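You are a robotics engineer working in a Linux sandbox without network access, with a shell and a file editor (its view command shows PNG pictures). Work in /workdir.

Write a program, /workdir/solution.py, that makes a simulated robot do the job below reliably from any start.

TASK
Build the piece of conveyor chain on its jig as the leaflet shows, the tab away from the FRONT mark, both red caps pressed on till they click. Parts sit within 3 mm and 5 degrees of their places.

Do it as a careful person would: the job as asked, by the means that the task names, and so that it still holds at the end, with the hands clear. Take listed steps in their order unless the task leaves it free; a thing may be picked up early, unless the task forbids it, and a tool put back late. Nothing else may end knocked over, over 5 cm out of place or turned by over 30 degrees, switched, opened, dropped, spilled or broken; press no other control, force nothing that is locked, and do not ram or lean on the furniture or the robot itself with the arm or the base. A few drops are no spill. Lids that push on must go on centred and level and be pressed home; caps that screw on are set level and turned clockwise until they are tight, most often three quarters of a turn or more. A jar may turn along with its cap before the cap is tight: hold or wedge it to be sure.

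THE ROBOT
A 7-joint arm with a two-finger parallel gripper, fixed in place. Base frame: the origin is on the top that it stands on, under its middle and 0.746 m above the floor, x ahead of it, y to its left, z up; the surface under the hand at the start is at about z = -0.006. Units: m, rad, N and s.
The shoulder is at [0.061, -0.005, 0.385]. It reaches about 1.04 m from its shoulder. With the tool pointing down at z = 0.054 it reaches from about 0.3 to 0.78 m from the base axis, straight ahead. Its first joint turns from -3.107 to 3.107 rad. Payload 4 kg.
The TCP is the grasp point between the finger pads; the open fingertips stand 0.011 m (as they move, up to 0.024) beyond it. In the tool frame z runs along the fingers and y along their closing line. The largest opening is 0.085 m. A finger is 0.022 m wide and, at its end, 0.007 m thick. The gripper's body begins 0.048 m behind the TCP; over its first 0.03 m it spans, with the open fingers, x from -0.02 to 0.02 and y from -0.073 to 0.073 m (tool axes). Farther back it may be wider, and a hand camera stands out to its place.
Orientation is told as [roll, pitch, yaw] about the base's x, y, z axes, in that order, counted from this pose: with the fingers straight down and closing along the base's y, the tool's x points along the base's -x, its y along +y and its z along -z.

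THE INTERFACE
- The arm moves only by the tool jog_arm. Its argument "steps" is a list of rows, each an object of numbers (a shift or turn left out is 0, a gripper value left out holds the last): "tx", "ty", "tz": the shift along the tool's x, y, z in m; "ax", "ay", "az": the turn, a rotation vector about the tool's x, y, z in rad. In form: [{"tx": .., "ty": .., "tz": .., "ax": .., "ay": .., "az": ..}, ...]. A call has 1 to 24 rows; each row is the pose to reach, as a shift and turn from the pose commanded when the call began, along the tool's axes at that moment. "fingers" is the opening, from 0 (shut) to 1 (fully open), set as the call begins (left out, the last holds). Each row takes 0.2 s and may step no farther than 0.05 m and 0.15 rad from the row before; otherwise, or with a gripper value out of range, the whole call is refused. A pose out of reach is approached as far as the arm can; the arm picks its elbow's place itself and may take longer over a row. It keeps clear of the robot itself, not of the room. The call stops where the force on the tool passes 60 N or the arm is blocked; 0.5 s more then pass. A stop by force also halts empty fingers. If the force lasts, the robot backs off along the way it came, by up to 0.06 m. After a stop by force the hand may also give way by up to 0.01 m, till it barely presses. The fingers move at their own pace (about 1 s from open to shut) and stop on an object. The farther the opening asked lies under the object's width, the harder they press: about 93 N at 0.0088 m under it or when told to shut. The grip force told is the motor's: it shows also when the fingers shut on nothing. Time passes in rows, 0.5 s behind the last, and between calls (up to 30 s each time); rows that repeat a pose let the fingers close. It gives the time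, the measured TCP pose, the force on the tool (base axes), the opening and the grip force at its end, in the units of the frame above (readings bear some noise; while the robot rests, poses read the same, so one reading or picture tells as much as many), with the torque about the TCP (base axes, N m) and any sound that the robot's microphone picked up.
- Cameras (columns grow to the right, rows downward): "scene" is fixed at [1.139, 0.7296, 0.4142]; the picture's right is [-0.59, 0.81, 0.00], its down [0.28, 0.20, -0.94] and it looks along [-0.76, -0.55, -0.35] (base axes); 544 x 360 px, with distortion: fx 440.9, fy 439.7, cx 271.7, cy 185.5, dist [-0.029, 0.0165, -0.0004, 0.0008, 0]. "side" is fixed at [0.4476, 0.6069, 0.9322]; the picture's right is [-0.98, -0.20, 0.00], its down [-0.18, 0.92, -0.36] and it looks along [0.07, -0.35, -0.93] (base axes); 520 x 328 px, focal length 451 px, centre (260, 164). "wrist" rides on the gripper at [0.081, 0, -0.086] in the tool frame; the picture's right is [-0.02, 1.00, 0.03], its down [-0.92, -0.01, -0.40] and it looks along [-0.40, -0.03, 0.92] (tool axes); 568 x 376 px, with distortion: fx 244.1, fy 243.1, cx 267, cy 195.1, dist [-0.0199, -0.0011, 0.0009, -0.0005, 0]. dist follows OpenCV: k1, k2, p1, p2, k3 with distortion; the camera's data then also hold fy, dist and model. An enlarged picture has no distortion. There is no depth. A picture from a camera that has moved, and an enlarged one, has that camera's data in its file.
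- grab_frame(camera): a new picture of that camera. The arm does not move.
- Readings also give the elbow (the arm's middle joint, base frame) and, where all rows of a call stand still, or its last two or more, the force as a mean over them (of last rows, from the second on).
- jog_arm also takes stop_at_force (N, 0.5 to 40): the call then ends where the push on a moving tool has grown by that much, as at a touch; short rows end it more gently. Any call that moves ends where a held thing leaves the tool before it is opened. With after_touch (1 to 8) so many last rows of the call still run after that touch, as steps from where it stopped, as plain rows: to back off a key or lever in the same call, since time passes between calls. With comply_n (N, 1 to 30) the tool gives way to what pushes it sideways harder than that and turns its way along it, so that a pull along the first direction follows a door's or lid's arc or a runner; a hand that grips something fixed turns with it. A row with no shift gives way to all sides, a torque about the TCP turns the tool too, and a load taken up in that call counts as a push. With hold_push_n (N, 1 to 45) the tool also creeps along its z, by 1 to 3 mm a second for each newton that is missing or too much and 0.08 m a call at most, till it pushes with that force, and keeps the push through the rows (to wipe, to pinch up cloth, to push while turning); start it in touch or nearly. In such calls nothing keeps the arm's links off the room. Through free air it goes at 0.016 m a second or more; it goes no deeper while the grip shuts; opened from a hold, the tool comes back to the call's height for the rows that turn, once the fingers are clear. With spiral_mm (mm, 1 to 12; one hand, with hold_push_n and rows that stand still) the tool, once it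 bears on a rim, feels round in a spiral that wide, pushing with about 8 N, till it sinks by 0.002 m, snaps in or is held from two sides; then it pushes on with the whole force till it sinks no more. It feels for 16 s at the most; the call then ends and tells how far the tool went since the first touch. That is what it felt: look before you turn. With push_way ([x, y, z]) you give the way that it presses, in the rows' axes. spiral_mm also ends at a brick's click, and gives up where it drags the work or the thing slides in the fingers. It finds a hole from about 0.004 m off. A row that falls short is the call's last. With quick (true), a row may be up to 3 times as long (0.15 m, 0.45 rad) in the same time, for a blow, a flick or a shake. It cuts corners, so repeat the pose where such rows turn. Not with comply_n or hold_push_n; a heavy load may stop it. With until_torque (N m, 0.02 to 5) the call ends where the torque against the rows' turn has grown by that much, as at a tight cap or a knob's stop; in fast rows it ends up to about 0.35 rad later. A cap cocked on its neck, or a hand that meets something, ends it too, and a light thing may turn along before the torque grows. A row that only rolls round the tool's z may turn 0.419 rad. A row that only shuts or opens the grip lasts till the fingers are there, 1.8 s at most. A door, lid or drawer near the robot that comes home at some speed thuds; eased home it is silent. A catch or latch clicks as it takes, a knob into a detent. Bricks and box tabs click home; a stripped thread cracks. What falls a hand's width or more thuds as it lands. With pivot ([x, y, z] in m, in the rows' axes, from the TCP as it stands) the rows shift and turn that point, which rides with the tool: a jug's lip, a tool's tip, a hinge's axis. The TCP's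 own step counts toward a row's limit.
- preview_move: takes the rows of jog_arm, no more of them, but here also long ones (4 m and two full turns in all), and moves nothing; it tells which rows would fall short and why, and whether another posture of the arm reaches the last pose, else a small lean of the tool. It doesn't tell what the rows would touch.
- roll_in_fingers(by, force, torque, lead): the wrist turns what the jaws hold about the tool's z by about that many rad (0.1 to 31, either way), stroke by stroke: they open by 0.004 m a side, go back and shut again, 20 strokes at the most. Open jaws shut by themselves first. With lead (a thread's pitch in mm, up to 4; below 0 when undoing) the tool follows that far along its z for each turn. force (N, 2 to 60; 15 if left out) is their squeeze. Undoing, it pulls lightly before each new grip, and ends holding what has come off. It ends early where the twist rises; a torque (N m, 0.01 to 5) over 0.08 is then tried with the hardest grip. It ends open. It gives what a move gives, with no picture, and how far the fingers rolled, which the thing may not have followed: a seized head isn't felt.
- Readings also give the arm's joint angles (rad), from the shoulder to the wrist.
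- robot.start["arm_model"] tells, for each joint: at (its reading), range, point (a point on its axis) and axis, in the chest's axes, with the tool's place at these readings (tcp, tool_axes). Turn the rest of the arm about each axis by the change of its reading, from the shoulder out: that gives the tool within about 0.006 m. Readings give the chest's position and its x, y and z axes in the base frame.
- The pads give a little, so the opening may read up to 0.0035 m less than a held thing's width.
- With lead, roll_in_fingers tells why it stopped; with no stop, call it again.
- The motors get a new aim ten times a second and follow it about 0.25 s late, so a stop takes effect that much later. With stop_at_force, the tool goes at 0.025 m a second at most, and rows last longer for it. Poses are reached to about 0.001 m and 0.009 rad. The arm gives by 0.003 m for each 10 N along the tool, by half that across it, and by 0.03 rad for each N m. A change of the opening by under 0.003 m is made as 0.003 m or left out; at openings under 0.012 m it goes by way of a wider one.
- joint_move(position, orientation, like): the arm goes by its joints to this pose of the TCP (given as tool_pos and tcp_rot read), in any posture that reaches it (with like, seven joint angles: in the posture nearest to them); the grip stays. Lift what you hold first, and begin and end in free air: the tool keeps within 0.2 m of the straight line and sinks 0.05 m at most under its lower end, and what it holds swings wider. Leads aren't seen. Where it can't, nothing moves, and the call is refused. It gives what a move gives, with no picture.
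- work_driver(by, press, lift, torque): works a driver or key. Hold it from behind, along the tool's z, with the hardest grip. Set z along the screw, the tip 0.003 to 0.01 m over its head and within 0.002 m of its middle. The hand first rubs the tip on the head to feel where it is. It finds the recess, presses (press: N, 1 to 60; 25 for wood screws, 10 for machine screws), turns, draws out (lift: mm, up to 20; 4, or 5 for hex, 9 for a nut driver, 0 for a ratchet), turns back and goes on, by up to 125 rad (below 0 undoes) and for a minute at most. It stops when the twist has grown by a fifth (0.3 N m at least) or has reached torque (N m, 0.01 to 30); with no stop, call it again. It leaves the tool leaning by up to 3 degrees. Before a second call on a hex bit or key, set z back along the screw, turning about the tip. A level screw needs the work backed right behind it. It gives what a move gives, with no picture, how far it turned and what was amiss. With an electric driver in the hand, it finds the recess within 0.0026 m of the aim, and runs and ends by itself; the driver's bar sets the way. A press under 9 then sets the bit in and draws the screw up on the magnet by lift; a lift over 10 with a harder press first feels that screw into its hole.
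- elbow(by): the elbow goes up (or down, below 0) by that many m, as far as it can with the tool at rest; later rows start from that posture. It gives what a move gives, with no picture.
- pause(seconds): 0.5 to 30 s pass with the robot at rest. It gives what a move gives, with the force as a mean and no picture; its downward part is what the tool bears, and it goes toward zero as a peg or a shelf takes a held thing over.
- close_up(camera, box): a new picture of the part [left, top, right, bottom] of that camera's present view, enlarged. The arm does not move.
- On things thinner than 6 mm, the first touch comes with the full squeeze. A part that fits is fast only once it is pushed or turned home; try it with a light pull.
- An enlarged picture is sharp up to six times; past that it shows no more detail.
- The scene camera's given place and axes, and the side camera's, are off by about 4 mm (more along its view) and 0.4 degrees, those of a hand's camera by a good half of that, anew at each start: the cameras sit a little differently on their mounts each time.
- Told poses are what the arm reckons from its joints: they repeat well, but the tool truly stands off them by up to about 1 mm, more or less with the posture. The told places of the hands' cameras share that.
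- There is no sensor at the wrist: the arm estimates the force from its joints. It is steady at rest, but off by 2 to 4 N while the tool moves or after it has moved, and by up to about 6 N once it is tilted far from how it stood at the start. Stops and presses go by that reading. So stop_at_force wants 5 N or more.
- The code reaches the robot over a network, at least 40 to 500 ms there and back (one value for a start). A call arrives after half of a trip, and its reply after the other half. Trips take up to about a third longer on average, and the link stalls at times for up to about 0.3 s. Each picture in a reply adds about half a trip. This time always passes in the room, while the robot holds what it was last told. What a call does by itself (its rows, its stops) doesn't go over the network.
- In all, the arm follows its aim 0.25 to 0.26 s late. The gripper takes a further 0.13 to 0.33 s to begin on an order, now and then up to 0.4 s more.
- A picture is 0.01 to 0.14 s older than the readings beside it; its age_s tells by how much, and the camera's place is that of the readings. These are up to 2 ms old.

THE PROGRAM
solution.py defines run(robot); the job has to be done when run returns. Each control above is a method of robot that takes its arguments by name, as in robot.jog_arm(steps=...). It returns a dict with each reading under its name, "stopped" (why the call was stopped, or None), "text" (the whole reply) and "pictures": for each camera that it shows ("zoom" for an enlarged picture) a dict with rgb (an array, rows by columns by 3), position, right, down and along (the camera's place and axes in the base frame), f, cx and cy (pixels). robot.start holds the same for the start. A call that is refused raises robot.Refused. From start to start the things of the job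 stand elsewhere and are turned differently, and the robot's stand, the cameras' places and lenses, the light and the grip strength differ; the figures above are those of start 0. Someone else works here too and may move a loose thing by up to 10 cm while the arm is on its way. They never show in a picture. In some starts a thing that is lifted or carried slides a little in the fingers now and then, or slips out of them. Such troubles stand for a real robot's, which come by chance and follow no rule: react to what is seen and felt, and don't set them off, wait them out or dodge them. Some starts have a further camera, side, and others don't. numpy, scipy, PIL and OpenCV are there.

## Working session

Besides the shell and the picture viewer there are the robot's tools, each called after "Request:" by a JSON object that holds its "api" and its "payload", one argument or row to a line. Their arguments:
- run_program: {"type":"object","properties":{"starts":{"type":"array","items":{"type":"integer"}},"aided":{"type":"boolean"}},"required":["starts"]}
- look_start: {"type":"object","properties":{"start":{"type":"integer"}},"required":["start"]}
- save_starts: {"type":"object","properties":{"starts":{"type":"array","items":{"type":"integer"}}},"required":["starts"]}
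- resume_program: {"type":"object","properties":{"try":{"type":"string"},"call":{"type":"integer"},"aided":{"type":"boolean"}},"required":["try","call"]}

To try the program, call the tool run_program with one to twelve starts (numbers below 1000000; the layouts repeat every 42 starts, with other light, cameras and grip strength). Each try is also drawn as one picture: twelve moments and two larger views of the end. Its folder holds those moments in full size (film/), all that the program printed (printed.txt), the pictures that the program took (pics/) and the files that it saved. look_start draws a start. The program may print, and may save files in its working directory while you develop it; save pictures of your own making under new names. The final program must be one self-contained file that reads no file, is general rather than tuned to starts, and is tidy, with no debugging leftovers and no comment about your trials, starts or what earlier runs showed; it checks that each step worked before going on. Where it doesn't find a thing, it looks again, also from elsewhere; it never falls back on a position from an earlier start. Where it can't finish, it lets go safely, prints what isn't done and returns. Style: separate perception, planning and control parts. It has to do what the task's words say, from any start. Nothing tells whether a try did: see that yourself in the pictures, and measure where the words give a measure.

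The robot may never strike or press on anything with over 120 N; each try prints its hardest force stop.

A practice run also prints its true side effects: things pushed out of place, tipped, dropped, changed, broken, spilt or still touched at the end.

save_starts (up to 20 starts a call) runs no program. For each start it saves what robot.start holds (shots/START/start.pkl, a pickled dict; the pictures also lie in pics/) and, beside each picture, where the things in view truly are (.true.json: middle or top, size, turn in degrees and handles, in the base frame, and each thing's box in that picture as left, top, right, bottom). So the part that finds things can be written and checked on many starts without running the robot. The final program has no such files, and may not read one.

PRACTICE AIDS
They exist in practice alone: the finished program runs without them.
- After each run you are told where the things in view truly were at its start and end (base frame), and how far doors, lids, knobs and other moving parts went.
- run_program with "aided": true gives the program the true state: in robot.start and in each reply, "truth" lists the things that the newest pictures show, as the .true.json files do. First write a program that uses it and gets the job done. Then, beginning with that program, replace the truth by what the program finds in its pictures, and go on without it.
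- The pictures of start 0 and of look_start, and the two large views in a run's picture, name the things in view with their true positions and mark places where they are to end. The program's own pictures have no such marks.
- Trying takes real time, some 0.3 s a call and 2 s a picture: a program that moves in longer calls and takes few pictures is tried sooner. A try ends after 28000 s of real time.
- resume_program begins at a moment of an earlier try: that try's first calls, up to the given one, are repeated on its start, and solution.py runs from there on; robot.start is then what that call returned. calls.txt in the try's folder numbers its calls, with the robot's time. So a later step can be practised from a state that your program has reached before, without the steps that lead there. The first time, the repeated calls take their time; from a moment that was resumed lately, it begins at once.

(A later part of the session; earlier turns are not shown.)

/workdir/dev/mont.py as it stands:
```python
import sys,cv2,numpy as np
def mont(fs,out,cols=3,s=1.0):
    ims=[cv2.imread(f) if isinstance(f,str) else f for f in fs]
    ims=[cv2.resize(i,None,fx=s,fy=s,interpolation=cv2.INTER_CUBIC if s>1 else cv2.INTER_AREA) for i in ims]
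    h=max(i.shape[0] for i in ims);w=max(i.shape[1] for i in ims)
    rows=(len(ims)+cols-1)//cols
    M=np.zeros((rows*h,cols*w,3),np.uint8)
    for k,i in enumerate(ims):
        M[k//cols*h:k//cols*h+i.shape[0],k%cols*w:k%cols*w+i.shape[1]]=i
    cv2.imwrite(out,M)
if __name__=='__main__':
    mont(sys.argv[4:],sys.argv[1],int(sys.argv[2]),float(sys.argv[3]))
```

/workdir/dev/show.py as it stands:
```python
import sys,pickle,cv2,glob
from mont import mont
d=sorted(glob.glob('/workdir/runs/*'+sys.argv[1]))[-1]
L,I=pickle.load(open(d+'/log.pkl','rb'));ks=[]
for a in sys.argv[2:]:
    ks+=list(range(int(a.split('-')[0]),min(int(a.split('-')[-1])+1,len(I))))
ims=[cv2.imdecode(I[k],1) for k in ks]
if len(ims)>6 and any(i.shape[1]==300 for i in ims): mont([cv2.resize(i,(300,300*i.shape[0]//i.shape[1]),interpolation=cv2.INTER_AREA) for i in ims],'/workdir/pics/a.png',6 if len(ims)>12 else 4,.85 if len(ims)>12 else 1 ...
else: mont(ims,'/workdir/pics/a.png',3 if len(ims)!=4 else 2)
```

Request:
{"api": "run_program", "payload": {
  "starts": [46,48,52,55,57,61,50,54,58,59]
}}

```text
start 46: the program ran to its end; ended at 679 s after 335 calls; force stops 0; side effects: none; picture: runs/023_start46/film.png
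truly, at the start (base frame, m): pin link middle [0.345, 0.162, 0.024], turned 6.0 degrees; bush link middle [0.51, 0.017, 0.013], turned 170.0 degrees; inner link plate middle [0.716, 0.225, 0.016], turned 23.0 degrees; bush link middle [0.394, -0.03, 0.013], turned 132.0 degrees; inner link plate middle [0.683, 0.283, 0.016], turned 31.0 degrees; chain roller middle [0.486, 0.336, 0.009], turned -49.0 degrees; chain roller middle [0.443, 0.24, 0.009], turned -136.0 degrees; chain roller middle [0.63, 0.147, 0.009], turned -6.0 degrees; chain roller middle [0.706, 0.069, 0.009], turned -41.0 degrees; tab plate middle [0.708, 0.358, 0.016], turned 10.0 degrees; pin cap middle [0.416, 0.022, 0.007], turned 58.0 degrees; pin cap middle [0.566, 0.139, 0.007], turned 73.0 degrees
truly, at the end (base frame, m): pin link middle [0.5, 0.169, 0.045], turned 39.0 degrees; bush link middle [0.463, 0.139, 0.042], turned -141.0 degrees; inner link plate middle [0.539, 0.2, 0.054], turned 38.0 degrees; bush link middle [0.539, 0.2, 0.042], turned -141.0 degrees; inner link plate middle [0.463, 0.139, 0.054], turned 39.0 degrees; chain roller middle [0.52, 0.185, 0.042], turned -75.0 degrees; chain roller middle [0.444, 0.124, 0.042], turned -157.0 degrees; chain roller middle [0.482, 0.154, 0.042], turned -27.0 degrees; chain roller middle [0.557, 0.215, 0.042], turned -32.0 degrees; tab plate middle [0.498, 0.173, 0.068], turned 39.0 degrees; pin cap middle [0.519, 0.185, 0.069], turned 67.0 degrees; pin cap middle [0.481, 0.154, 0.069], turned 82.0 degrees; link plate rest middle [0.679, 0.283, 0.007], turned 29.0 degrees; leaflet middle [0.359, 0.449, 0.136], turned 32.0 degrees
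Trying again: the roller is no longer where it was seen.
The chain is built.
real 1058 s

start 48: the program ran to its end; ended at 839 s after 372 calls; force stops 0; side effects: none; picture: runs/023_start48/film.png
truly, at the start (base frame, m): pin link middle [0.368, 0.071, 0.023], turned 97.0 degrees; bush link middle [0.273, 0.067, 0.011], turned 82.0 degrees; inner link plate middle [0.738, 0.171, 0.015], turned 57.0 degrees; bush link middle [0.425, -0.205, 0.011], turned 2.0 degrees; inner link plate middle [0.691, 0.211, 0.015], turned 52.0 degrees; chain roller middle [0.512, -0.077, 0.007], turned -48.0 degrees; chain roller middle [0.719, 0.028, 0.007], turned 107.0 degrees; chain roller middle [0.651, 0.107, 0.007], turned 121.0 degrees; chain roller middle [0.514, 0.0, 0.007], turned 15.0 degrees; tab plate middle [0.7, 0.28, 0.015], turned -145.0 degrees; pin cap middle [0.596, 0.017, 0.005], turned -87.0 degrees; pin cap middle [0.756, 0.051, 0.005], turned 67.0 degrees; leaflet middle [0.421, 0.398, 0.135], turned 34.0 degrees
truly, at the end (base frame, m): pin link middle [0.531, 0.101, 0.046], turned 38.0 degrees; bush link middle [0.49, 0.069, 0.043], turned 38.0 degrees; inner link plate middle [0.572, 0.133, 0.055], turned 37.0 degrees; bush link middle [0.572, 0.133, 0.043], turned 38.0 degrees; inner link plate middle [0.49, 0.068, 0.055], turned 38.0 degrees; chain roller middle [0.551, 0.116, 0.042], turned -63.0 degrees; chain roller middle [0.592, 0.149, 0.042], turned 115.0 degrees; chain roller middle [0.511, 0.084, 0.042], turned 95.0 degrees; chain roller middle [0.47, 0.053, 0.042], turned 23.0 degrees; tab plate middle [0.528, 0.104, 0.07], turned 38.0 degrees; pin cap middle [0.511, 0.085, 0.071], turned -80.0 degrees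; pin cap middle [0.552, 0.117, 0.071], turned 72.0 degrees; link plate rest middle [0.685, 0.212, 0.005], turned 49.0 degrees; leaflet middle [0.421, 0.398, 0.135], turned 34.0 degrees
Trying again: the pin link slipped out of the fingers.
The chain is built.
real 1431 s

start 52: the program ran to its end; ended at 841 s after 408 calls; force stops 0; side effects: none; picture: runs/023_start52/film.png
truly, at the start (base frame, m): pin link middle [0.718, -0.162, 0.016], turned -155.0 degrees; bush link middle [0.715, 0.025, 0.005], turned -172.0 degrees; inner link plate middle [0.276, -0.009, 0.009], turned 10.0 degrees; bush link middle [0.859, 0.043, 0.005], turned -95.0 degrees; inner link plate middle [0.273, -0.068, 0.009], turned 157.0 degrees; chain roller middle [0.378, -0.103, 0.001], turned 17.0 degrees; chain roller middle [0.508, -0.184, 0.001], turned -95.0 degrees; chain roller middle [0.76, -0.045, 0.001], turned 72.0 degrees; chain roller middle [0.576, 0.024, 0.001], turned -21.0 degrees; tab plate middle [0.588, -0.192, 0.003], turned -96.0 degrees; pin cap middle [0.516, -0.02, -0.001], turned -118.0 degrees; pin cap middle [0.459, 0.057, -0.001], turned 1.0 degrees; leaflet middle [0.53, -0.421, 0.122], turned -176.0 degrees; link plate rest middle [0.278, -0.072, -0.001], turned -173.0 degrees
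truly, at the end (base frame, m): pin link middle [0.53, -0.115, 0.037], turned -176.0 degrees; bush link middle [0.578, -0.112, 0.034], turned -176.0 degrees; inner link plate middle [0.482, -0.118, 0.045], turned 2.0 degrees; bush link middle [0.482, -0.118, 0.034], turned -177.0 degrees; inner link plate middle [0.578, -0.113, 0.045], turned -176.0 degrees; chain roller middle [0.506, -0.117, 0.034], turned 19.0 degrees; chain roller middle [0.602, -0.111, 0.034], turned -92.0 degrees; chain roller middle [0.458, -0.119, 0.034], turned 49.0 degrees; chain roller middle [0.554, -0.114, 0.034], turned -47.0 degrees; tab plate middle [0.53, -0.12, 0.059], turned -176.0 degrees; pin cap middle [0.554, -0.114, 0.06], turned -85.0 degrees; pin cap middle [0.506, -0.117, 0.06], turned -55.0 degrees; leaflet middle [0.53, -0.421, 0.122], turned -176.0 degrees; link plate rest middle [0.278, -0.072, -0.001], turned -173.0 degrees
Trying again: the pin link slipped out of the fingers.
Trying again: the roller is no longer where it was seen.
Trying again: the inner plate has to be laid down first.
Trying again: the inner plate has to be laid down first.
The chain is built.
real 1302 s

start 55: the program ran to its end; ended at 2557 s after 950 calls; force stops 0; side effects: none; picture: runs/023_start55/film.png
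truly, at the start (base frame, m): pin link middle [0.168, 0.749, 0.026], turned -175.0 degrees; bush link middle [0.327, 0.662, 0.014], turned -88.0 degrees; inner link plate middle [-0.123, 0.484, 0.018], turned 71.0 degrees; bush link middle [0.456, 0.546, 0.014], turned -129.0 degrees; inner link plate middle [-0.072, 0.447, 0.018], turned -128.0 degrees; chain roller middle [0.286, 0.551, 0.01], turned -130.0 degrees; chain roller middle [0.191, 0.636, 0.01], turned 114.0 degrees; chain roller middle [0.019, 0.487, 0.01], turned 124.0 degrees; chain roller middle [0.236, 0.451, 0.01], turned 44.0 degrees; tab plate middle [0.093, 0.433, 0.029], turned -119.0 degrees; pin cap middle [0.119, 0.56, 0.008], turned 92.0 degrees; pin cap middle [-0.013, 0.554, 0.008], turned 77.0 degrees; leaflet middle [0.332, 0.265, 0.128], turned -134.0 degrees; link plate rest middle [-0.07, 0.444, 0.007], turned -122.0 degrees
truly, at the end (base frame, m): pin link middle [0.168, 0.531, 0.049], turned -140.0 degrees; bush link middle [0.208, 0.565, 0.045], turned 40.0 degrees; inner link plate middle [0.129, 0.498, 0.058], turned -140.0 degrees; bush link middle [0.129, 0.498, 0.045], turned -140.0 degrees; inner link plate middle [0.208, 0.565, 0.058], turned -140.0 degrees; chain roller middle [0.227, 0.581, 0.045], turned -99.0 degrees; chain roller middle [0.148, 0.515, 0.045], turned 135.0 degrees; chain roller middle [0.109, 0.482, 0.045], turned 140.0 degrees; chain roller middle [0.188, 0.548, 0.045], turned 45.0 degrees; tab plate middle [0.171, 0.528, 0.073], turned -140.0 degrees; pin cap middle [0.188, 0.548, 0.074], turned 102.0 degrees; pin cap middle [0.149, 0.515, 0.074], turned 57.0 degrees; leaflet middle [0.332, 0.265, 0.128], turned -134.0 degrees; link plate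 rest middle [-0.07, 0.444, 0.007], turned -122.0 degrees
Trying again: the fingers met something beside the cap.
Trying again: the tab plate does not sit right.
Trying again: the tab plate has to be laid down first.
Trying again: the inner plate does not sit right.
Trying again: the inner plate has to be laid down first.
Trying again: the roller does not sit right.
Trying again: the roller has to be laid down first.
Trying again: the roller does not sit right.
Trying again: the roller has to be laid down first.
Trying again: the bush link does not sit right.
Trying again: the bush link is no longer where it was seen.
Trying again: the bush link has to be laid down first.
Trying again: the bush link has to be laid down first.
Trying again: the inner plate does not sit right.
Trying again: the roller does not sit right.
Trying again: the bush link has to be laid down first.
The chain is built.
real 3242 s

start 57: the program ran to its end; ended at 670 s after 334 calls; force stops 0; side effects: none; picture: runs/023_start57/film.png
truly, at the start (base frame, m): pin link middle [0.262, 0.29, 0.026], turned 130.0 degrees; bush link middle [0.444, 0.204, 0.014], turned -37.0 degrees; inner link plate middle [0.407, 0.702, 0.017], turned -64.0 degrees; bush link middle [0.54, 0.292, 0.014], turned -64.0 degrees; inner link plate middle [0.356, 0.685, 0.017], turned 116.0 degrees; chain roller middle [0.486, 0.362, 0.01], turned 50.0 degrees; chain roller middle [0.432, 0.11, 0.01], turned -138.0 degrees; chain roller middle [0.235, 0.445, 0.01], turned -103.0 degrees; chain roller middle [0.268, 0.534, 0.01], turned -141.0 degrees; tab plate middle [0.444, 0.491, 0.012], turned -75.0 degrees; pin cap middle [0.41, 0.409, 0.008], turned 75.0 degrees; pin cap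 middle [0.443, 0.564, 0.008], turned 76.0 degrees
truly, at the end (base frame, m): pin link middle [0.357, 0.434, 0.048], turned 85.0 degrees; bush link middle [0.361, 0.484, 0.044], turned -95.0 degrees; inner link plate middle [0.361, 0.484, 0.056], turned -95.0 degrees; bush link middle [0.353, 0.384, 0.044], turned -96.0 degrees; inner link plate middle [0.352, 0.384, 0.056], turned 85.0 degrees; chain roller middle [0.359, 0.459, 0.044], turned 48.0 degrees; chain roller middle [0.363, 0.509, 0.044], turned -140.0 degrees; chain roller middle [0.35, 0.359, 0.044], turned -108.0 degrees; chain roller middle [0.355, 0.409, 0.044], turned -171.0 degrees; tab plate middle [0.353, 0.434, 0.071], turned 85.0 degrees; pin cap middle [0.355, 0.409, 0.072], turned 71.0 degrees; pin cap middle [0.359, 0.459, 0.072], turned 72.0 degrees; leaflet middle [0.056, 0.421, 0.123], turned 81.0 degrees; link plate rest middle [0.346, 0.681, 0.008], turned 106.0 degrees
The chain is built.
real 1092 s

start 61: the program ran to its end; ended at 873 s after 441 calls; force stops 0; side effects: none; picture: runs/023_start61/film.png
truly, at the start (base frame, m): pin link middle [0.317, 0.369, 0.018], turned -71.0 degrees; bush link middle [0.284, 0.196, 0.007], turned -145.0 degrees; inner link plate middle [0.379, 0.555, 0.011], turned -102.0 degrees; bush link middle [0.357, 0.07, 0.007], turned 51.0 degrees; inner link plate middle [0.317, 0.572, 0.011], turned 98.0 degrees; chain roller middle [0.406, 0.306, 0.002], turned 176.0 degrees; chain roller middle [0.175, 0.589, 0.002], turned 103.0 degrees; chain roller middle [0.344, 0.476, 0.002], turned -66.0 degrees; chain roller middle [0.322, 0.267, 0.002], turned 93.0 degrees; tab plate middle [0.47, 0.592, 0.004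], turned -119.0 degrees; pin cap middle [0.422, 0.424, 0.001], turned -169.0 degrees; pin cap middle [0.422, 0.478, 0.001], turned 4.0 degrees
truly, at the end (base frame, m): pin link middle [0.23, 0.414, 0.04], turned -96.0 degrees; bush link middle [0.225, 0.365, 0.036], turned -96.0 degrees; inner link plate middle [0.234, 0.463, 0.048], turned -96.0 degrees; bush link middle [0.235, 0.463, 0.036], turned 84.0 degrees; inner link plate middle [0.224, 0.365, 0.048], turned 84.0 degrees; chain roller middle [0.237, 0.487, 0.036], turned -160.0 degrees; chain roller middle [0.232, 0.438, 0.036], turned 98.0 degrees; chain roller middle [0.222, 0.341, 0.036], turned -76.0 degrees; chain roller middle [0.227, 0.389, 0.036], turned 87.0 degrees; tab plate middle [0.225, 0.414, 0.062], turned 84.0 degrees; pin cap middle [0.227, 0.389, 0.063], turned 83.0 degrees; pin cap middle [0.232, 0.439, 0.063], turned -4.0 degrees; link plate rest middle [0.315, 0.573, 0.001], turned 74.0 degrees; leaflet middle [-0.06, 0.537, 0.125], turned 79.0 degrees
Trying again: the cap slipped out of the fingers.
Trying again: the cap has to be laid down first.
Trying again: the cap has to be laid down first.
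Trying again: the cap is no longer where it was seen.
The chain is built.
real 1344 s

start 50: the program ran to its end; ended at 691 s after 323 calls; force stops 0; side effects: none; picture: runs/023_start50/film.png
truly, at the start (base frame, m): pin link middle [0.438, 0.082, 0.02], turned -152.0 degrees; bush link middle [0.26, 0.033, 0.008], turned -1.0 degrees; inner link plate middle [0.707, 0.036, 0.011], turned 0.0 degrees; bush link middle [0.259, 0.239, 0.008], turned -143.0 degrees; inner link plate middle [0.716, 0.098, 0.011], turned 179.0 degrees; chain roller middle [0.351, 0.212, 0.004], turned -165.0 degrees; chain roller middle [0.513, 0.066, 0.004], turned -54.0 degrees; chain roller middle [0.588, 0.055, 0.004], turned -122.0 degrees; chain roller middle [0.538, 0.279, 0.004], turned 5.0 degrees; tab plate middle [0.774, 0.251, 0.005], turned -138.0 degrees; pin cap middle [0.46, -0.041, 0.002], turned -81.0 degrees; pin cap middle [0.511, -0.029, 0.002], turned 29.0 degrees; leaflet middle [0.553, 0.436, 0.127], turned 0.0 degrees; link plate rest middle [0.714, 0.101, 0.001], turned -1.0 degrees
truly, at the end (base frame, m): pin link middle [0.464, 0.157, 0.042], turned -178.0 degrees; bush link middle [0.514, 0.159, 0.038], turned 1.0 degrees; inner link plate middle [0.514, 0.158, 0.05], turned 1.0 degrees; bush link middle [0.413, 0.156, 0.038], turned -179.0 degrees; inner link plate middle [0.413, 0.156, 0.05], turned -179.0 degrees; chain roller middle [0.439, 0.157, 0.038], turned -134.0 degrees; chain roller middle [0.388, 0.155, 0.038], turned -28.0 degrees; chain roller middle [0.539, 0.16, 0.038], turned -121.0 degrees; chain roller middle [0.489, 0.158, 0.038], turned 6.0 degrees; tab plate middle [0.464, 0.162, 0.065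], turned 3.0 degrees; pin cap middle [0.489, 0.158, 0.066], turned -49.0 degrees; pin cap middle [0.439, 0.156, 0.066], turned 60.0 degrees; leaflet middle [0.553, 0.436, 0.127], turned 0.0 degrees; link plate rest middle [0.714, 0.101, 0.001], turned -1.0 degrees
The chain is built.
real 1070 s

start 54: the program ran to its end; ended at 904 s after 413 calls; force stops 0; side effects: none; picture: runs/023_start54/film.png
truly, at the start (base frame, m): pin link middle [0.72, -0.222, 0.018], turned -71.0 degrees; bush link middle [0.677, -0.02, 0.007], turned 116.0 degrees; inner link plate middle [0.482, 0.116, 0.011], turned -81.0 degrees; bush link middle [0.858, -0.112, 0.007], turned -32.0 degrees; inner link plate middle [0.432, 0.103, 0.011], turned -87.0 degrees; chain roller middle [0.538, 0.207, 0.003], turned 22.0 degrees; chain roller middle [0.536, -0.208, 0.003], turned -52.0 degrees; chain roller middle [0.722, -0.144, 0.003], turned 10.0 degrees; chain roller middle [0.421, -0.106, 0.003], turned -142.0 degrees; tab plate middle [0.405, 0.186, 0.005], turned -144.0 degrees; pin cap middle [0.681, 0.054, 0.001], turned 91.0 degrees; pin cap middle [0.544, 0.069, 0.001], turned 86.0 degrees; link plate rest middle [0.423, 0.106, 0.001], turned 98.0 degrees
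truly, at the end (base frame, m): pin link middle [0.557, -0.059, 0.04], turned -44.0 degrees; bush link middle [0.591, -0.093, 0.036], turned 135.0 degrees; inner link plate middle [0.591, -0.093, 0.048], turned 135.0 degrees; bush link middle [0.522, -0.025, 0.036], turned -46.0 degrees; inner link plate middle [0.522, -0.025, 0.048], turned -46.0 degrees; chain roller middle [0.505, -0.008, 0.036], turned 5.0 degrees; chain roller middle [0.575, -0.076, 0.036], turned -37.0 degrees; chain roller middle [0.539, -0.043, 0.036], turned 26.0 degrees; chain roller middle [0.609, -0.111, 0.036], turned -123.0 degrees; tab plate middle [0.554, -0.062, 0.062], turned 135.0 degrees; pin cap middle [0.539, -0.042, 0.063], turned 46.0 degrees; pin cap middle [0.574, -0.076, 0.063], turned 1.0 degrees; link plate rest middle [0.423, 0.106, 0.001], turned 98.0 degrees; leaflet middle [0.327, -0.273, 0.129], turned 140.0 degrees
Trying again: the roller slipped out of the fingers.
Trying again: the roller slipped out of the fingers.
Trying again: the cap slipped out of the fingers.
Trying again: the cap has to be laid down first.
The chain is built.
real 1254 s

start 58: the program ran to its end; ended at 651 s after 346 calls; force stops 0; side effects: none; picture: runs/023_start58/film.png
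truly, at the start (base frame, m): pin link middle [0.336, 0.027, 0.019], turned -87.0 degrees; bush link middle [0.611, 0.111, 0.008], turned 98.0 degrees; inner link plate middle [0.82, 0.28, 0.011], turned -97.0 degrees; bush link middle [0.422, 0.103, 0.008], turned 161.0 degrees; inner link plate middle [0.768, 0.302, 0.011], turned 74.0 degrees; chain roller middle [0.724, 0.146, 0.003], turned 124.0 degrees; chain roller middle [0.441, -0.124, 0.003], turned 150.0 degrees; chain roller middle [0.649, 0.032, 0.003], turned 24.0 degrees; chain roller middle [0.767, 0.083, 0.003], turned -152.0 degrees; tab plate middle [0.529, 0.278, 0.005], turned 42.0 degrees; pin cap middle [0.619, -0.065, 0.002], turned -24.0 degrees; pin cap middle [0.711, 0.048, 0.002], turned -25.0 degrees
truly, at the end (base frame, m): pin link middle [0.563, 0.171, 0.041], turned -139.0 degrees; bush link middle [0.525, 0.138, 0.037], turned 40.0 degrees; inner link plate middle [0.6, 0.202, 0.049], turned -140.0 degrees; bush link middle [0.6, 0.202, 0.037], turned -140.0 degrees; inner link plate middle [0.526, 0.138, 0.049], turned 40.0 degrees; chain roller middle [0.507, 0.122, 0.037], turned 134.0 degrees; chain roller middle [0.62, 0.219, 0.037], turned 161.0 degrees; chain roller middle [0.544, 0.155, 0.037], turned 35.0 degrees; chain roller middle [0.581, 0.187, 0.037], turned 155.0 degrees; tab plate middle [0.56, 0.174, 0.063], turned 41.0 degrees; pin cap middle [0.582, 0.187, 0.064], turned 17.0 degrees; pin cap middle [0.544, 0.155, 0.064], turned -16.0 degrees; leaflet middle [0.479, 0.421, 0.124], turned 40.0 degrees; link plate rest middle [0.769, 0.309, 0.001], turned 65.0 degrees
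Trying again: the inner plate has to be laid down first.
The chain is built.
real 992 s

start 59: the program ran to its end; ended at 850 s after 413 calls; force stops 0; side effects: none; picture: runs/023_start59/film.png
truly, at the start (base frame, m): pin link middle [0.614, -0.01, 0.022], turned -114.0 degrees; bush link middle [0.741, 0.039, 0.011], turned -130.0 degrees; inner link plate middle [0.33, 0.026, 0.014], turned -18.0 degrees; bush link middle [0.802, -0.184, 0.011], turned 18.0 degrees; inner link plate middle [0.304, -0.022, 0.014], turned -14.0 degrees; chain roller middle [0.492, 0.052, 0.007], turned 80.0 degrees; chain roller middle [0.718, -0.039, 0.007], turned 32.0 degrees; chain roller middle [0.374, -0.186, 0.007], turned 95.0 degrees; chain roller middle [0.429, -0.039, 0.007], turned 71.0 degrees; tab plate middle [0.301, -0.231, 0.008], turned -161.0 degrees; pin cap middle [0.537, -0.017, 0.005], turned 45.0 degrees; pin cap middle [0.551, 0.03, 0.005], turned -83.0 degrees
truly, at the end (base frame, m): pin link middle [0.532, -0.098, 0.043], turned -177.0 degrees; bush link middle [0.58, -0.095, 0.04], turned -177.0 degrees; inner link plate middle [0.58, -0.096, 0.051], turned 3.0 degrees; bush link middle [0.483, -0.1, 0.04], turned 3.0 degrees; inner link plate middle [0.483, -0.101, 0.051], turned 3.0 degrees; chain roller middle [0.555, -0.096, 0.04], turned 54.0 degrees; chain roller middle [0.459, -0.102, 0.04], turned 23.0 degrees; chain roller middle [0.507, -0.1, 0.04], turned 98.0 degrees; chain roller middle [0.604, -0.094, 0.04], turned 74.0 degrees; tab plate middle [0.532, -0.102, 0.065], turned -177.0 degrees; pin cap middle [0.556, -0.096, 0.066], turned 79.0 degrees; pin cap middle [0.508, -0.099, 0.066],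 turned -105.0 degrees; leaflet middle [0.503, -0.395, 0.124], turned -176.0 degrees; link plate rest middle [0.299, -0.027, 0.005], turned 153.0 degrees
Trying again: the inner plate slipped out of the fingers.
Trying again: the inner plate has to be laid down first.
The chain is built.
real 1401 s
```

```bash
cd /workdir; python3 dev/summ.py 023; grep -n "== cap" runs/023_start55/trace.txt; awk '/== cap/{c++} c>=1' runs/023_start55/trace.txt | head -70 | cut -c1-220
```

```text
## 023_start46
  roller -25 : !is no longer w g0#35 in 
## 023_start48
  pin link 0 : g0#5 !slipped out of 3v g0#11 in 
## 023_start50
## 023_start52
  pin link 0 : g0#5 !slipped out of 3v g0#10 in 
  roller 25 : !is no longer w g0#49 in 
  inner plate -50 : g15#61 lay g0#70 in 
  inner plate 50 : g15#76 lay g0#84 in 
## 023_start54
  roller -75 : g0#23 !slipped out of g0#30 in 
  roller 75 : g0#50 !slipped out of g0#58 in 
  cap -25 : g0#82 !slipped out of 3v g20#90 lay g0#96 in 
## 023_start55
  cap -25 : g0#72 !met something  !does not sit r 
  tab plate 0 : 3v g11#84 lay !does not sit r 
  inner plate -50 : 3v g1#103 lay !does not sit r 
  roller -75 : g0#116 lay !does not sit r 3v g2#135 lay 3v !does not sit r 
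  bush link -50 : 3v !is no longer w 3v g45#156 lay 3vx3 g45#168 lay 3v !does not sit r 3v !does not sit r g45#194 lay g0#200 in 
## 023_start57
## 023_start58
  inner plate 50 : g26s#57 lay g0#65 in 
## 023_start59
  inner plate 50 : g5#53 !slipped out of 3v g8#65 lay g2#75 in 
## 023_start61
  cap -25 : g0#65 !slipped out of 3v g25#72 lay 3v g37#79 lay g0#86 in 
  cap 25 : !is no longer w g0#98 in 
120:== cap -25  t=658 real 1051
385:== cap -25  t=2455 real 3088
400:== cap 25  t=2504 real 3166
== cap -25  t=658 real 1051
  update #71 0s  c0.94 c0.92
  pregrasp #72 0.98 [-0.0, -0.2, -0.0] [0.0, 0.0, 0.0]
  grasp at [0.115, 0.564, 0.027] lean 0 twist -2.3 w 17.6 open 31 held [5.0, 0.0, 28.2] 
    jog t=673 {'stop_at_force': 8} lag [0.4, 3.3, 40.8] F [-0.0, 0.0, -7.0] open 31.7 stopped in row 5: the force on the tool changed by as much as was aske  
    jog t=675 {'stop_at_force': 8} lag [0.6, 3.5, 39.9] F [0.0, 1.0, -6.0] open 31.7 stopped in row 5: the force on the tool changed by as much as was aske  
  RECOVER <run_path>.Trouble: the fingers met something beside the cap
  update #73 2s cap c0.94 c0.92
  update #74 0s  c0.94 c0.92
  jig #75 0.62 [0.1, -0.0, -0.3] [0.0, 0.0, -0.0]
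  seated #76 0.57 [-1.5, -0.6, 7.8] [2.9, -5.7, -0.3]
  jig #77 0.77 [0.1, 0.2, -0.1] [0.0, 0.0, -0.0]
  seated #78 0.62 [-1.0, -0.8, 9.0] [3.0, -3.8, 0.6]
  jig #79 0.79 [-0.1, 0.0, -0.3] [0.0, 0.0, -0.0]
  seated #80 0.62 [-1.4, -0.4, 6.3] [1.5, -7.0, 1.2]
  RECOVER <run_path>.Trouble: the tab plate does not sit right
== tab plate 0  t=704 real 1114
  update #81 9s tab plate t0.84?t10 c0.94 c0.92
  strewn log86 42s [('#82', '0.67 t10', [-2.0, 4.0, 78.0])]
  update #83 3s  t0.67t10 c0.95 c0.92
  pregrasp #84 0.90 [0.0, -0.0, 0.5] [0.0, 0.0, -0.1]
  grasp at [0.184, 0.521, 0.1] lean 11 twist -0.6 w 4.0 open 17 held [-0.0, -20.8, 31.9] 
    jog t=780 {} lag [0.5, -2.9, -14.2] F [2.0, 6.0, -21.0] open 4.0   
  held #85 False 0.82 [-0.2, 0.1, 0.1] [-0.2, -0.3, 0.2]
  opening 4.0
  seated #86 0.38 [-0.1, 0.3, 15.0] [-1.1, -0.2, -0.7]
  RECOVER <run_path>.Trouble: the tab plate has to be laid down first
    jog t=783 {} lag [-1.0, -2.3, -2.0] F [-2.0, -7.0, 18.0] open 4.0   
  LAY DOWN
  update #87 6s tab plate t0.96 c0.95 c0.92
  update #88 2s  t0.96 c0.95 c0.92
  jig #89 0.74 [-0.0, 0.3, -0.1] [0.0, 0.0, -0.0]
  seated #90 0.38 [0.3, -0.4, 0.2] [0.8, 2.1, 0.1]
  jig #91 0.82 [-0.1, -0.1, -0.1] [0.0, 0.0, -0.0]
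  seated #92 0.33 [0.6, 0.2, 5.7] [1.0, 1.1, -0.6]
  jig #93 0.73 [-0.1, -0.8, 0.0] [0.0, 0.0, 0.0]
  seated #94 0.45 [-0.2, -0.2, 3.7] [0.8, 3.2, -0.3]
  RECOVER <run_path>.Trouble: the inner plate does not sit right
== inner plate -50  t=826 real 1266
  update #95 4s inner plate t0.96 c0.95 c0.92
  update #96 5s inner plate t0.96 c0.95 c0.92
  update #97 1s inner plate t0.96 c0.95 c0.92
  update #98 5s inner plate t0.96 c0.95 c0.92
  update #99 16s inner plate t0.99 c0.95 c0.78
  update #100 13s inner plate t0.99 c0.95 c0.78
  strewn log107 15s [('#101', '0.75 t2', [-50.0, 3.0, 63.0])]
  update #102 4s  i0.75t2 t0.99 c0.95 c0.78
  pregrasp #103 0.83 [-0.5, -0.4, -0.3] [0.0, 0.0, -0.1]
  grasp at [0.208, 0.561, 0.085] lean 1 twist -0.5 w 31.1 open 44 held [0.1, -0.0, 22.4] 
  held #104 False 0.85 [0.3, 0.1, -0.2] [0.1, 0.5, -0.3]
  opening 30.7
  seated #105 0.58 [-0.3, -0.1, 9.0] [1.2, 0.9, -0.0]
  RECOVER <run_path>.Trouble: the inner plate has to be laid down first
  LAY DOWN
    jog t=960 {'stop_at_force': 6} lag [0.2, 0.1, 2.2] F [-0.0, 1.0, 3.0] open 30.7 stopped in row 12: the force on the tool changed by as much as was ask  
  update #106 4s inner plate i0.91 t0.99 c0.95 c0.86
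  update #107 1s  i0.95 t0.99 c0.95 c0.95
  jig #108 0.74 [0.2, 0.1, -0.1] [0.0, 0.0, -0.0]
  seated #109 0.74 [0.3, -0.1, 7.3] [0.7, 1.8, 0.0]
  jig #110 0.76 [-0.3, -0.4, -0.0] [0.0, 0.0, -0.0]
  seated #111 0.56 [0.3, 0.2, 5.6] [0.8, 1.5, 0.0]
  jig #112 0.68 [0.4, -0.5, 0.1] [0.0, 0.0, -0.0]
  seated #113 0.71 [0.6, -0.3, 4.7] [1.1, 1.7, 0.0]
  RECOVER <run_path>.Trouble: the roller does not sit right
== roller -75  t=997 real 1442
  update #114 7s roller r0.75t1 i0.95 t0.99 c0.95 c0.95
  update #115 4s  r0.75t1 i0.95 t0.99 c0.95 c0.95
  pregrasp #116 0.88 [0.5, -0.5, -0.0] [0.0, 0.0, 0.0]
  grasp at [0.227, 0.58, 0.069] lean 0 twist -1.4 w 34.2 open 47 held [0.5, 0.0, 27.6] 
  held #117 False 0.95 [-0.4, 0.1, 0.0] [0.1, -0.2, -0.1]
```

```bash
cd /workdir; sed -n 100,128p runs/023_start55/trace.txt | cut -c1-200; python3 dev/show.py 023_start55 69-80; grep -n "" runs/023_start55/calls.txt | awk -F'[ :]+' '1' | sed -n 1,3p | cut -c1-200
```

```text
    jog t=570 {'hold_push_n': 10, 'spiral_mm': 3} lag [-0.3, -0.7, -1.1] F [3.0, 3.0, 8.0] open 30.7   
  in [-0.4, -0.9, -0.4]
  seated #61 0.75 [0.4, -0.0, -0.1] [0.7, 0.2, -0.3]
== tab plate 0  t=577 real 857
  update #62 5s  t0.96 c0.92 c0.90
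  pregrasp #63 0.72 [0.9, 1.5, 5.7] [0.0, 0.3, 0.2]
  pregrasp #64 0.78 [-0.1, -0.2, 0.5] [0.3, -0.5, -0.0]
  grasp at [0.107, 0.425, 0.049] lean 1 twist -0.4 w 4.0 open 17 held [-0.0, -20.8, 31.9] 
    jog t=603 {} lag [-0.5, -1.4, -8.6] F [1.0, 5.0, -20.0] open 4.5   
  held #65 False 0.68 [0.1, 0.2, 0.3] [-0.3, -0.3, 0.1]
  held #66 True 0.70 [-0.2, 0.0, 0.8] [-0.2, -0.3, 0.3]
  opening 4.5
    jog t=606 {} lag [-0.7, -0.2, 2.5] F [-0.0, -5.0, 18.0] open 4.0   
  jig #67 0.95 [-0.1, -0.1, 0.1] [0.0, 0.0, -0.0]
  held #68 False 0.76 [-0.0, -0.2, 0.2] [-0.0, -1.1, 0.4]
  held #69 True 0.82 [-0.3, -0.3, 0.6] [0.0, -1.5, 0.6]
    jog t=634 {'hold_push_n': 10, 'spiral_mm': 3} lag [-0.7, -0.7, -9.4] F [4.0, 0.0, 11.0] open 4.0   
    jog t=652 {'hold_push_n': 20, 'spiral_mm': 3} lag [1.0, 0.7, 2.8] F [-0.0, -0.0, 11.0] open 4.0   
  in [0.3, 0.0, 1.3]
  seated #70 0.68 [-0.1, -0.3, 1.9] [-0.6, -1.3, 0.2]
== cap -25  t=658 real 1051
  update #71 0s  c0.94 c0.92
  pregrasp #72 0.98 [-0.0, -0.2, -0.0] [0.0, 0.0, 0.0]
  grasp at [0.115, 0.564, 0.027] lean 0 twist -2.3 w 17.6 open 31 held [5.0, 0.0, 28.2] 
    jog t=673 {'stop_at_force': 8} lag [0.4, 3.3, 40.8] F [-0.0, 0.0, -7.0] open 31.7 stopped in row 5: the force on the tool changed by as much as was aske  
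    jog t=675 {'stop_at_force': 8} lag [0.6, 3.5, 39.9] F [0.0, 1.0, -6.0] open 31.7 stopped in row 5: the force on the tool changed by as much as was aske  
  RECOVER <run_path>.Trouble: the fingers met something beside the cap
  update #73 2s cap c0.94 c0.92
  update #74 0s  c0.94 c0.92
1:1 1.9 s jog_arm
2:2 4.2 s jog_arm
3:3 4.4 s close_up
```

View /workdir/pics/a.png

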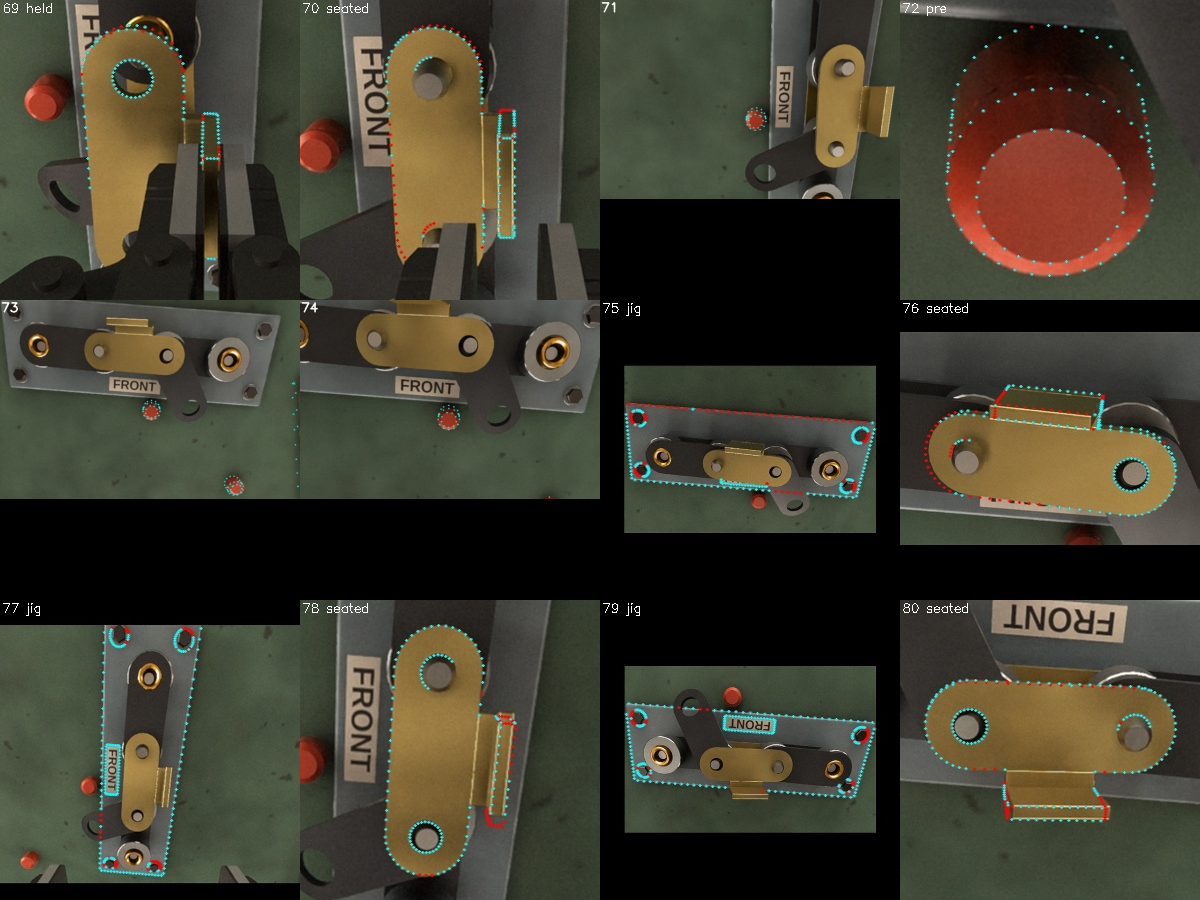

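```bash
cd /workdir; python3 dev/show.py 023_start55 61-68; cat dev/rp.py; cat src/20_shapes.py src/25_kinds.py
```

```text
from ld import *
import lib,sys,time
def logs(run):
    d=sorted(glob.glob('/workdir/runs/*'+run))[-1]
    L=pickle.load(open(d+'/log.pkl','rb'))[0]
    if 'light' not in L[0]:
        P=Palette([V(e) for e in L[1:3]],Body(JIG,L[0]['jig'],L[0]['scale']))
        for e in L: e['light']=P.bench_light+P.white.mean()-L[0]['white'].mean()
    return L
def V(e):
    return View(dict(rgb=cv2.imdecode(e['png'],1),f=e['f'],cx=e['c'][0],cy=e['c'][1]),e['pose'],Body(hand_shape(e['opening']),e['tool']))
def SC(e):
    pal=Palette.__new__(Palette);pal.white=e['white'];pal.bench_warmth=e['warm'];pal.bench_light=e['light']
    S=Scene(Body(JIG,e['jig'],e['scale']),pal);S.floor=e['floor'];S.built=[SEATS[k] for k in e['built']]
    S.rest=Body(REST,e['rest']) if e['rest'] is not None else None
    if e['leaf']: S.leaflet=Body(Shape([Prism(-170,3,a=e['leaf'][1],b=175,y=175)]),e['leaf'][0])
    S.loose=[Part(KINDS[k],Body(KINDS[k].shape,p,e['scale']),m) for k,p,m in e['loose']]
    return S
RUNS=sorted(x.split('/')[-1] for x in glob.glob('/workdir/runs/01[56]_*'))

# =============================================================================
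# Shapes (millimetres, for a pitch of 50)
# =============================================================================


def pair(x, *args, **kwargs):
    return [Prism(*args, x=side * x, **kwargs) for side in (-1, 1)]


def rings(xs, heights, r, y=0.0):
    return [Prism(z, z, r, x=x, y=y, rims="t") for x in xs for z in heights]


def link_plate(r, colour):
    return Prism(0, 4, r, a=25, rims="bt", colour=colour)


PIN_LINK = Shape([link_plate(13, "yellow"), *pair(25, -3.8, 0, 6.8, rims=""),
                  *pair(25, 4, 45.1, 4.95, rims="bs", colour="steel"),
                  *pair(25, 45.1, 48.1, 4.95, taper=1.45, rims="t")])
BUSH_LINK = Shape([link_plate(15, "black"), *pair(25, 4, 28.5, 7.97, sink=6.4, colour="yellow"),
                   *pair(25, 28.5, 29.2, 7.97, taper=0.7, sink=6.4, rims="")],
                  rings((-25, 25), (28,), 5.2) + rings((-25, 25), (0,), 7.9))
ROLLER = Shape([Prism(0, 20.3, 16.47, sink=9.5, colour="steel"),
                Prism(20.3, 20.8, 16.47, taper=0.5, sink=9.5, rims="t", colour="steel")],
               rings((0,), (1.3, 19.5), 8.2))
INNER_PLATE = Shape([link_plate(15, "black")], rings((-25, 25), (0, 4), 8.25))
TAB_PLATE = Shape([link_plate(13, "yellow"), Prism(0, 23.55, a=13.9, b=1.95, y=20.05, colour="yellow"),
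                   Prism(0, 4.2, a=13.9, b=4, y=16, rims="")],
                  rings((-25, 25), (0, 4), 5.15))
CAP = Shape([Prism(0, 14.3, 8.52, sink=6.2, colour="red"), Prism(14.3, 16.85, 8.52, taper=2.5, rims="t", colour="red")],
            rings((0,), (1.2,), 5.0))

# The jig's origin is on the bench under its middle; the FRONT label is on its -y side.
JIG_LABEL = Prism(12, 12, a=25.1, b=6.6, y=-29, rims="t", colour="paper")
JIG = Shape([Prism(0, 11.7, a=124.6, b=39.8, rims="t", colour="blue"), Prism(11.7, 25.8, a=42, b=10.5),
             *pair(75, 11.7, 30, 10.8), *pair(75, 30, 49.1, 4.85, rims="bs"),
             *pair(75, 49.1, 52.1, 4.85, taper=1.4, rims="t"),
             *pair(112, 11.7, 17, 5.5, y=27, rims=""), *pair(112, 11.7, 17, 5.5, y=-27, rims="")],
            [JIG_LABEL, *rings((-25, 25), (25.8,), 7.25),
             *rings((-112, 112), (13,), 7.7, y=27.1), *rings((-112, 112), (13,), 7.7, y=-27.1)])

REST_BOARD, REST_TOP = 7.4, 16.0
REST = Shape([Prism(0, REST_BOARD, a=49.5, b=93, colour="wood"), *pair(10.9, REST_BOARD, REST_TOP, a=3.8, b=86)])

# The robot's own pedestal, plate, column and pole.
STAND = Body(Shape([Prism(-20, 68, 105), Prism(68, 102, a=107, b=174, x=15, y=43),
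                    Prism(102, 450, 50, x=60), Prism(102, 600, 30, x=-60, y=165)]), np.eye(4))

FULL_OPENING = 0.085


def fingertip_depth(opening):
    """How far the fingertips stand beyond the TCP: they swing out as they close."""
    return np.sqrt(0.057 ** 2 - (opening / 2 - 0.005) ** 2) - 0.0324


def hand_shape(opening):
    """Fingers, linkage and palm in the tool frame."""
    inner, tip = opening / 2 / MM, fingertip_depth(opening) / MM
    solids = [Prism(-150, -48, r=20, b=22)]
    for side in (-1, 1):
        solids += [Prism(tip - 38, tip, a=11, b=3.75, y=side * (inner + 3.75)),
                   Prism(tip - 38, tip - 12, a=7, b=3, y=side * (inner + 10.5)),
                   Prism(-95, tip - 38, a=19, b=15, y=side * (inner + 17))]
    return Shape(solids)


@lru_cache(maxsize=None)
def hand_envelope(opening, margin, closed=None):
    """The room that hand, camera and wrist take, with a margin to the sides, and as the fingers close."""
    inner, tip = opening / 2 / MM, fingertip_depth(opening) / MM
    linkage = [Prism(-95, tip - 58, a=11, b=max(inner + 32, 66)), Prism(-95, tip - 48, a=11, b=min(inner + 40, 74))]
    camera = [Prism(-112, -72, a=18, b=14, x=83), Prism(-195, -112, a=28, b=46, x=62)]
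    wrist = [Prism(-150, -85, 38), *[Prism(z - 70, z, 50) for z in (-150, -220, -290)]]
    solids = hand_shape(opening).solids + linkage + camera + wrist
    grown = [replace(solid, r=solid.r + margin / MM) for solid in solids]
    return Shape(grown + (hand_shape(closed).solids[1:] if closed else []))

@dataclass
class Grip:
    """A way to pinch a part: the pads close across the line from `start` to `end` (mm).

    `closing` is the closing direction in the part's frame, or None where any direction
    across the line will do. `rank` is what the planner counts against this grip.
    """
    start: tuple
    end: tuple
    width: float
    closing: tuple = None
    rank: float = 0.0


@dataclass(eq=False)
class Kind:
    """A sort of part. It looks the same after a turn by `period` about its z (0: any turn).

    `lies` are the rolls about its x, in degrees, at which it can rest on a flat top.
    """
    name: str
    shape: Shape
    colour: str
    period: float
    lies: tuple
    grips: list
    two_sided: bool = False


ALONG, ACROSS, THROUGH = (1, 0, 0), (0, 1, 0), (0, 0, 1)


def face_grips(*xs):
    return [Grip((x, -12, 2), (x, 12, 2), 4, THROUGH, rank=2.0 + abs(x) / 50) for x in xs]


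PIN_LINKS = Kind("pin link", PIN_LINK, "yellow", np.pi, (0, 31.5, 100.1, 180),
                 [Grip((0, 0, 22), (0, 0, 44), 59.9, ALONG),
                  *[Grip((x, 0, 22), (x, 0, 44), 9.9, rank=0.6) for x in (-25, 25)],
                  Grip((-11, 0, 2), (11, 0, 2), 26, ACROSS, rank=0.3), *face_grips(0)])
BUSH_LINKS = Kind("bush link", BUSH_LINK, "black", np.pi, (0, 106, 180),
                  [Grip((0, 0, 11), (0, 0, 28), 66, ALONG),
                   *[Grip((x, 0, 11), (x, 0, 28), 16, rank=0.6) for x in (-25, 25)],
                   Grip((-11, 0, 2), (11, 0, 2), 30, ACROSS, rank=0.8),
                   *[Grip((x - 3, 0, 2), (x + 3, 0, 2), 30, ACROSS, rank=2.0) for x in (-23, 23)], *face_grips(0)])
ROLLERS = Kind("roller", ROLLER, "steel", 0, (0, 90), [Grip((0, 0, 7), (0, 0, 20), 33)], two_sided=True)
INNER_PLATES = Kind("inner plate", INNER_PLATE, "black", np.pi, (0,),
                    [Grip((x - 11, 0, 2), (x + 11, 0, 2), 30, ACROSS, rank=abs(x) / 25) for x in (0, -7, 7, -14, 14)]
                    + face_grips(0, -25, 25), two_sided=True)
TAB_PLATES = Kind("tab plate", TAB_PLATE, "yellow", 2 * np.pi, (0, -90, 147.8),
                  [Grip((0, 20.05, 10), (0, 20.05, 23), 3.9, ACROSS),
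                   Grip((0, 20.05, 10), (0, 20.05, 23), 27.8, ALONG, rank=0.4),
                   *[Grip((x - 2, 0, 2), (x + 2, 0, 2), 26, ACROSS, rank=2.0) for x in (-25, 25)],
                   *face_grips(0, -25, 25)])
CAPS = Kind("cap", CAP, "red", 0, (0, 90, 180), [Grip((0, 0, 6.5), (0, 0, 14), 17)])
KINDS = (PIN_LINKS, BUSH_LINKS, ROLLERS, INNER_PLATES, TAB_PLATES, CAPS)


@dataclass(eq=False)
class Seat:
    """A part's place in the jig's drawing. Its underside first meets what it goes on at `entry`."""
    kind: Kind
    x: float
    z: float
    entry: float


# The leaflet's steps 2 to 7.
SEATS = [Seat(PIN_LINKS, 0, 25.8, 29.6),
         *[Seat(BUSH_LINKS, x, 29.9, 73.9) for x in (-50, 50)],
         *[Seat(ROLLERS, x, 33.9, 59.1) for x in (-75, -25, 25, 75)],
         *[Seat(INNER_PLATES, x, 54.8, 59.1) for x in (-50, 50)],
         Seat(TAB_PLATES, 0, 59.1, 73.9),
         *[Seat(CAPS, x, 63.1, 73.9) for x in (-25, 25)]]
```

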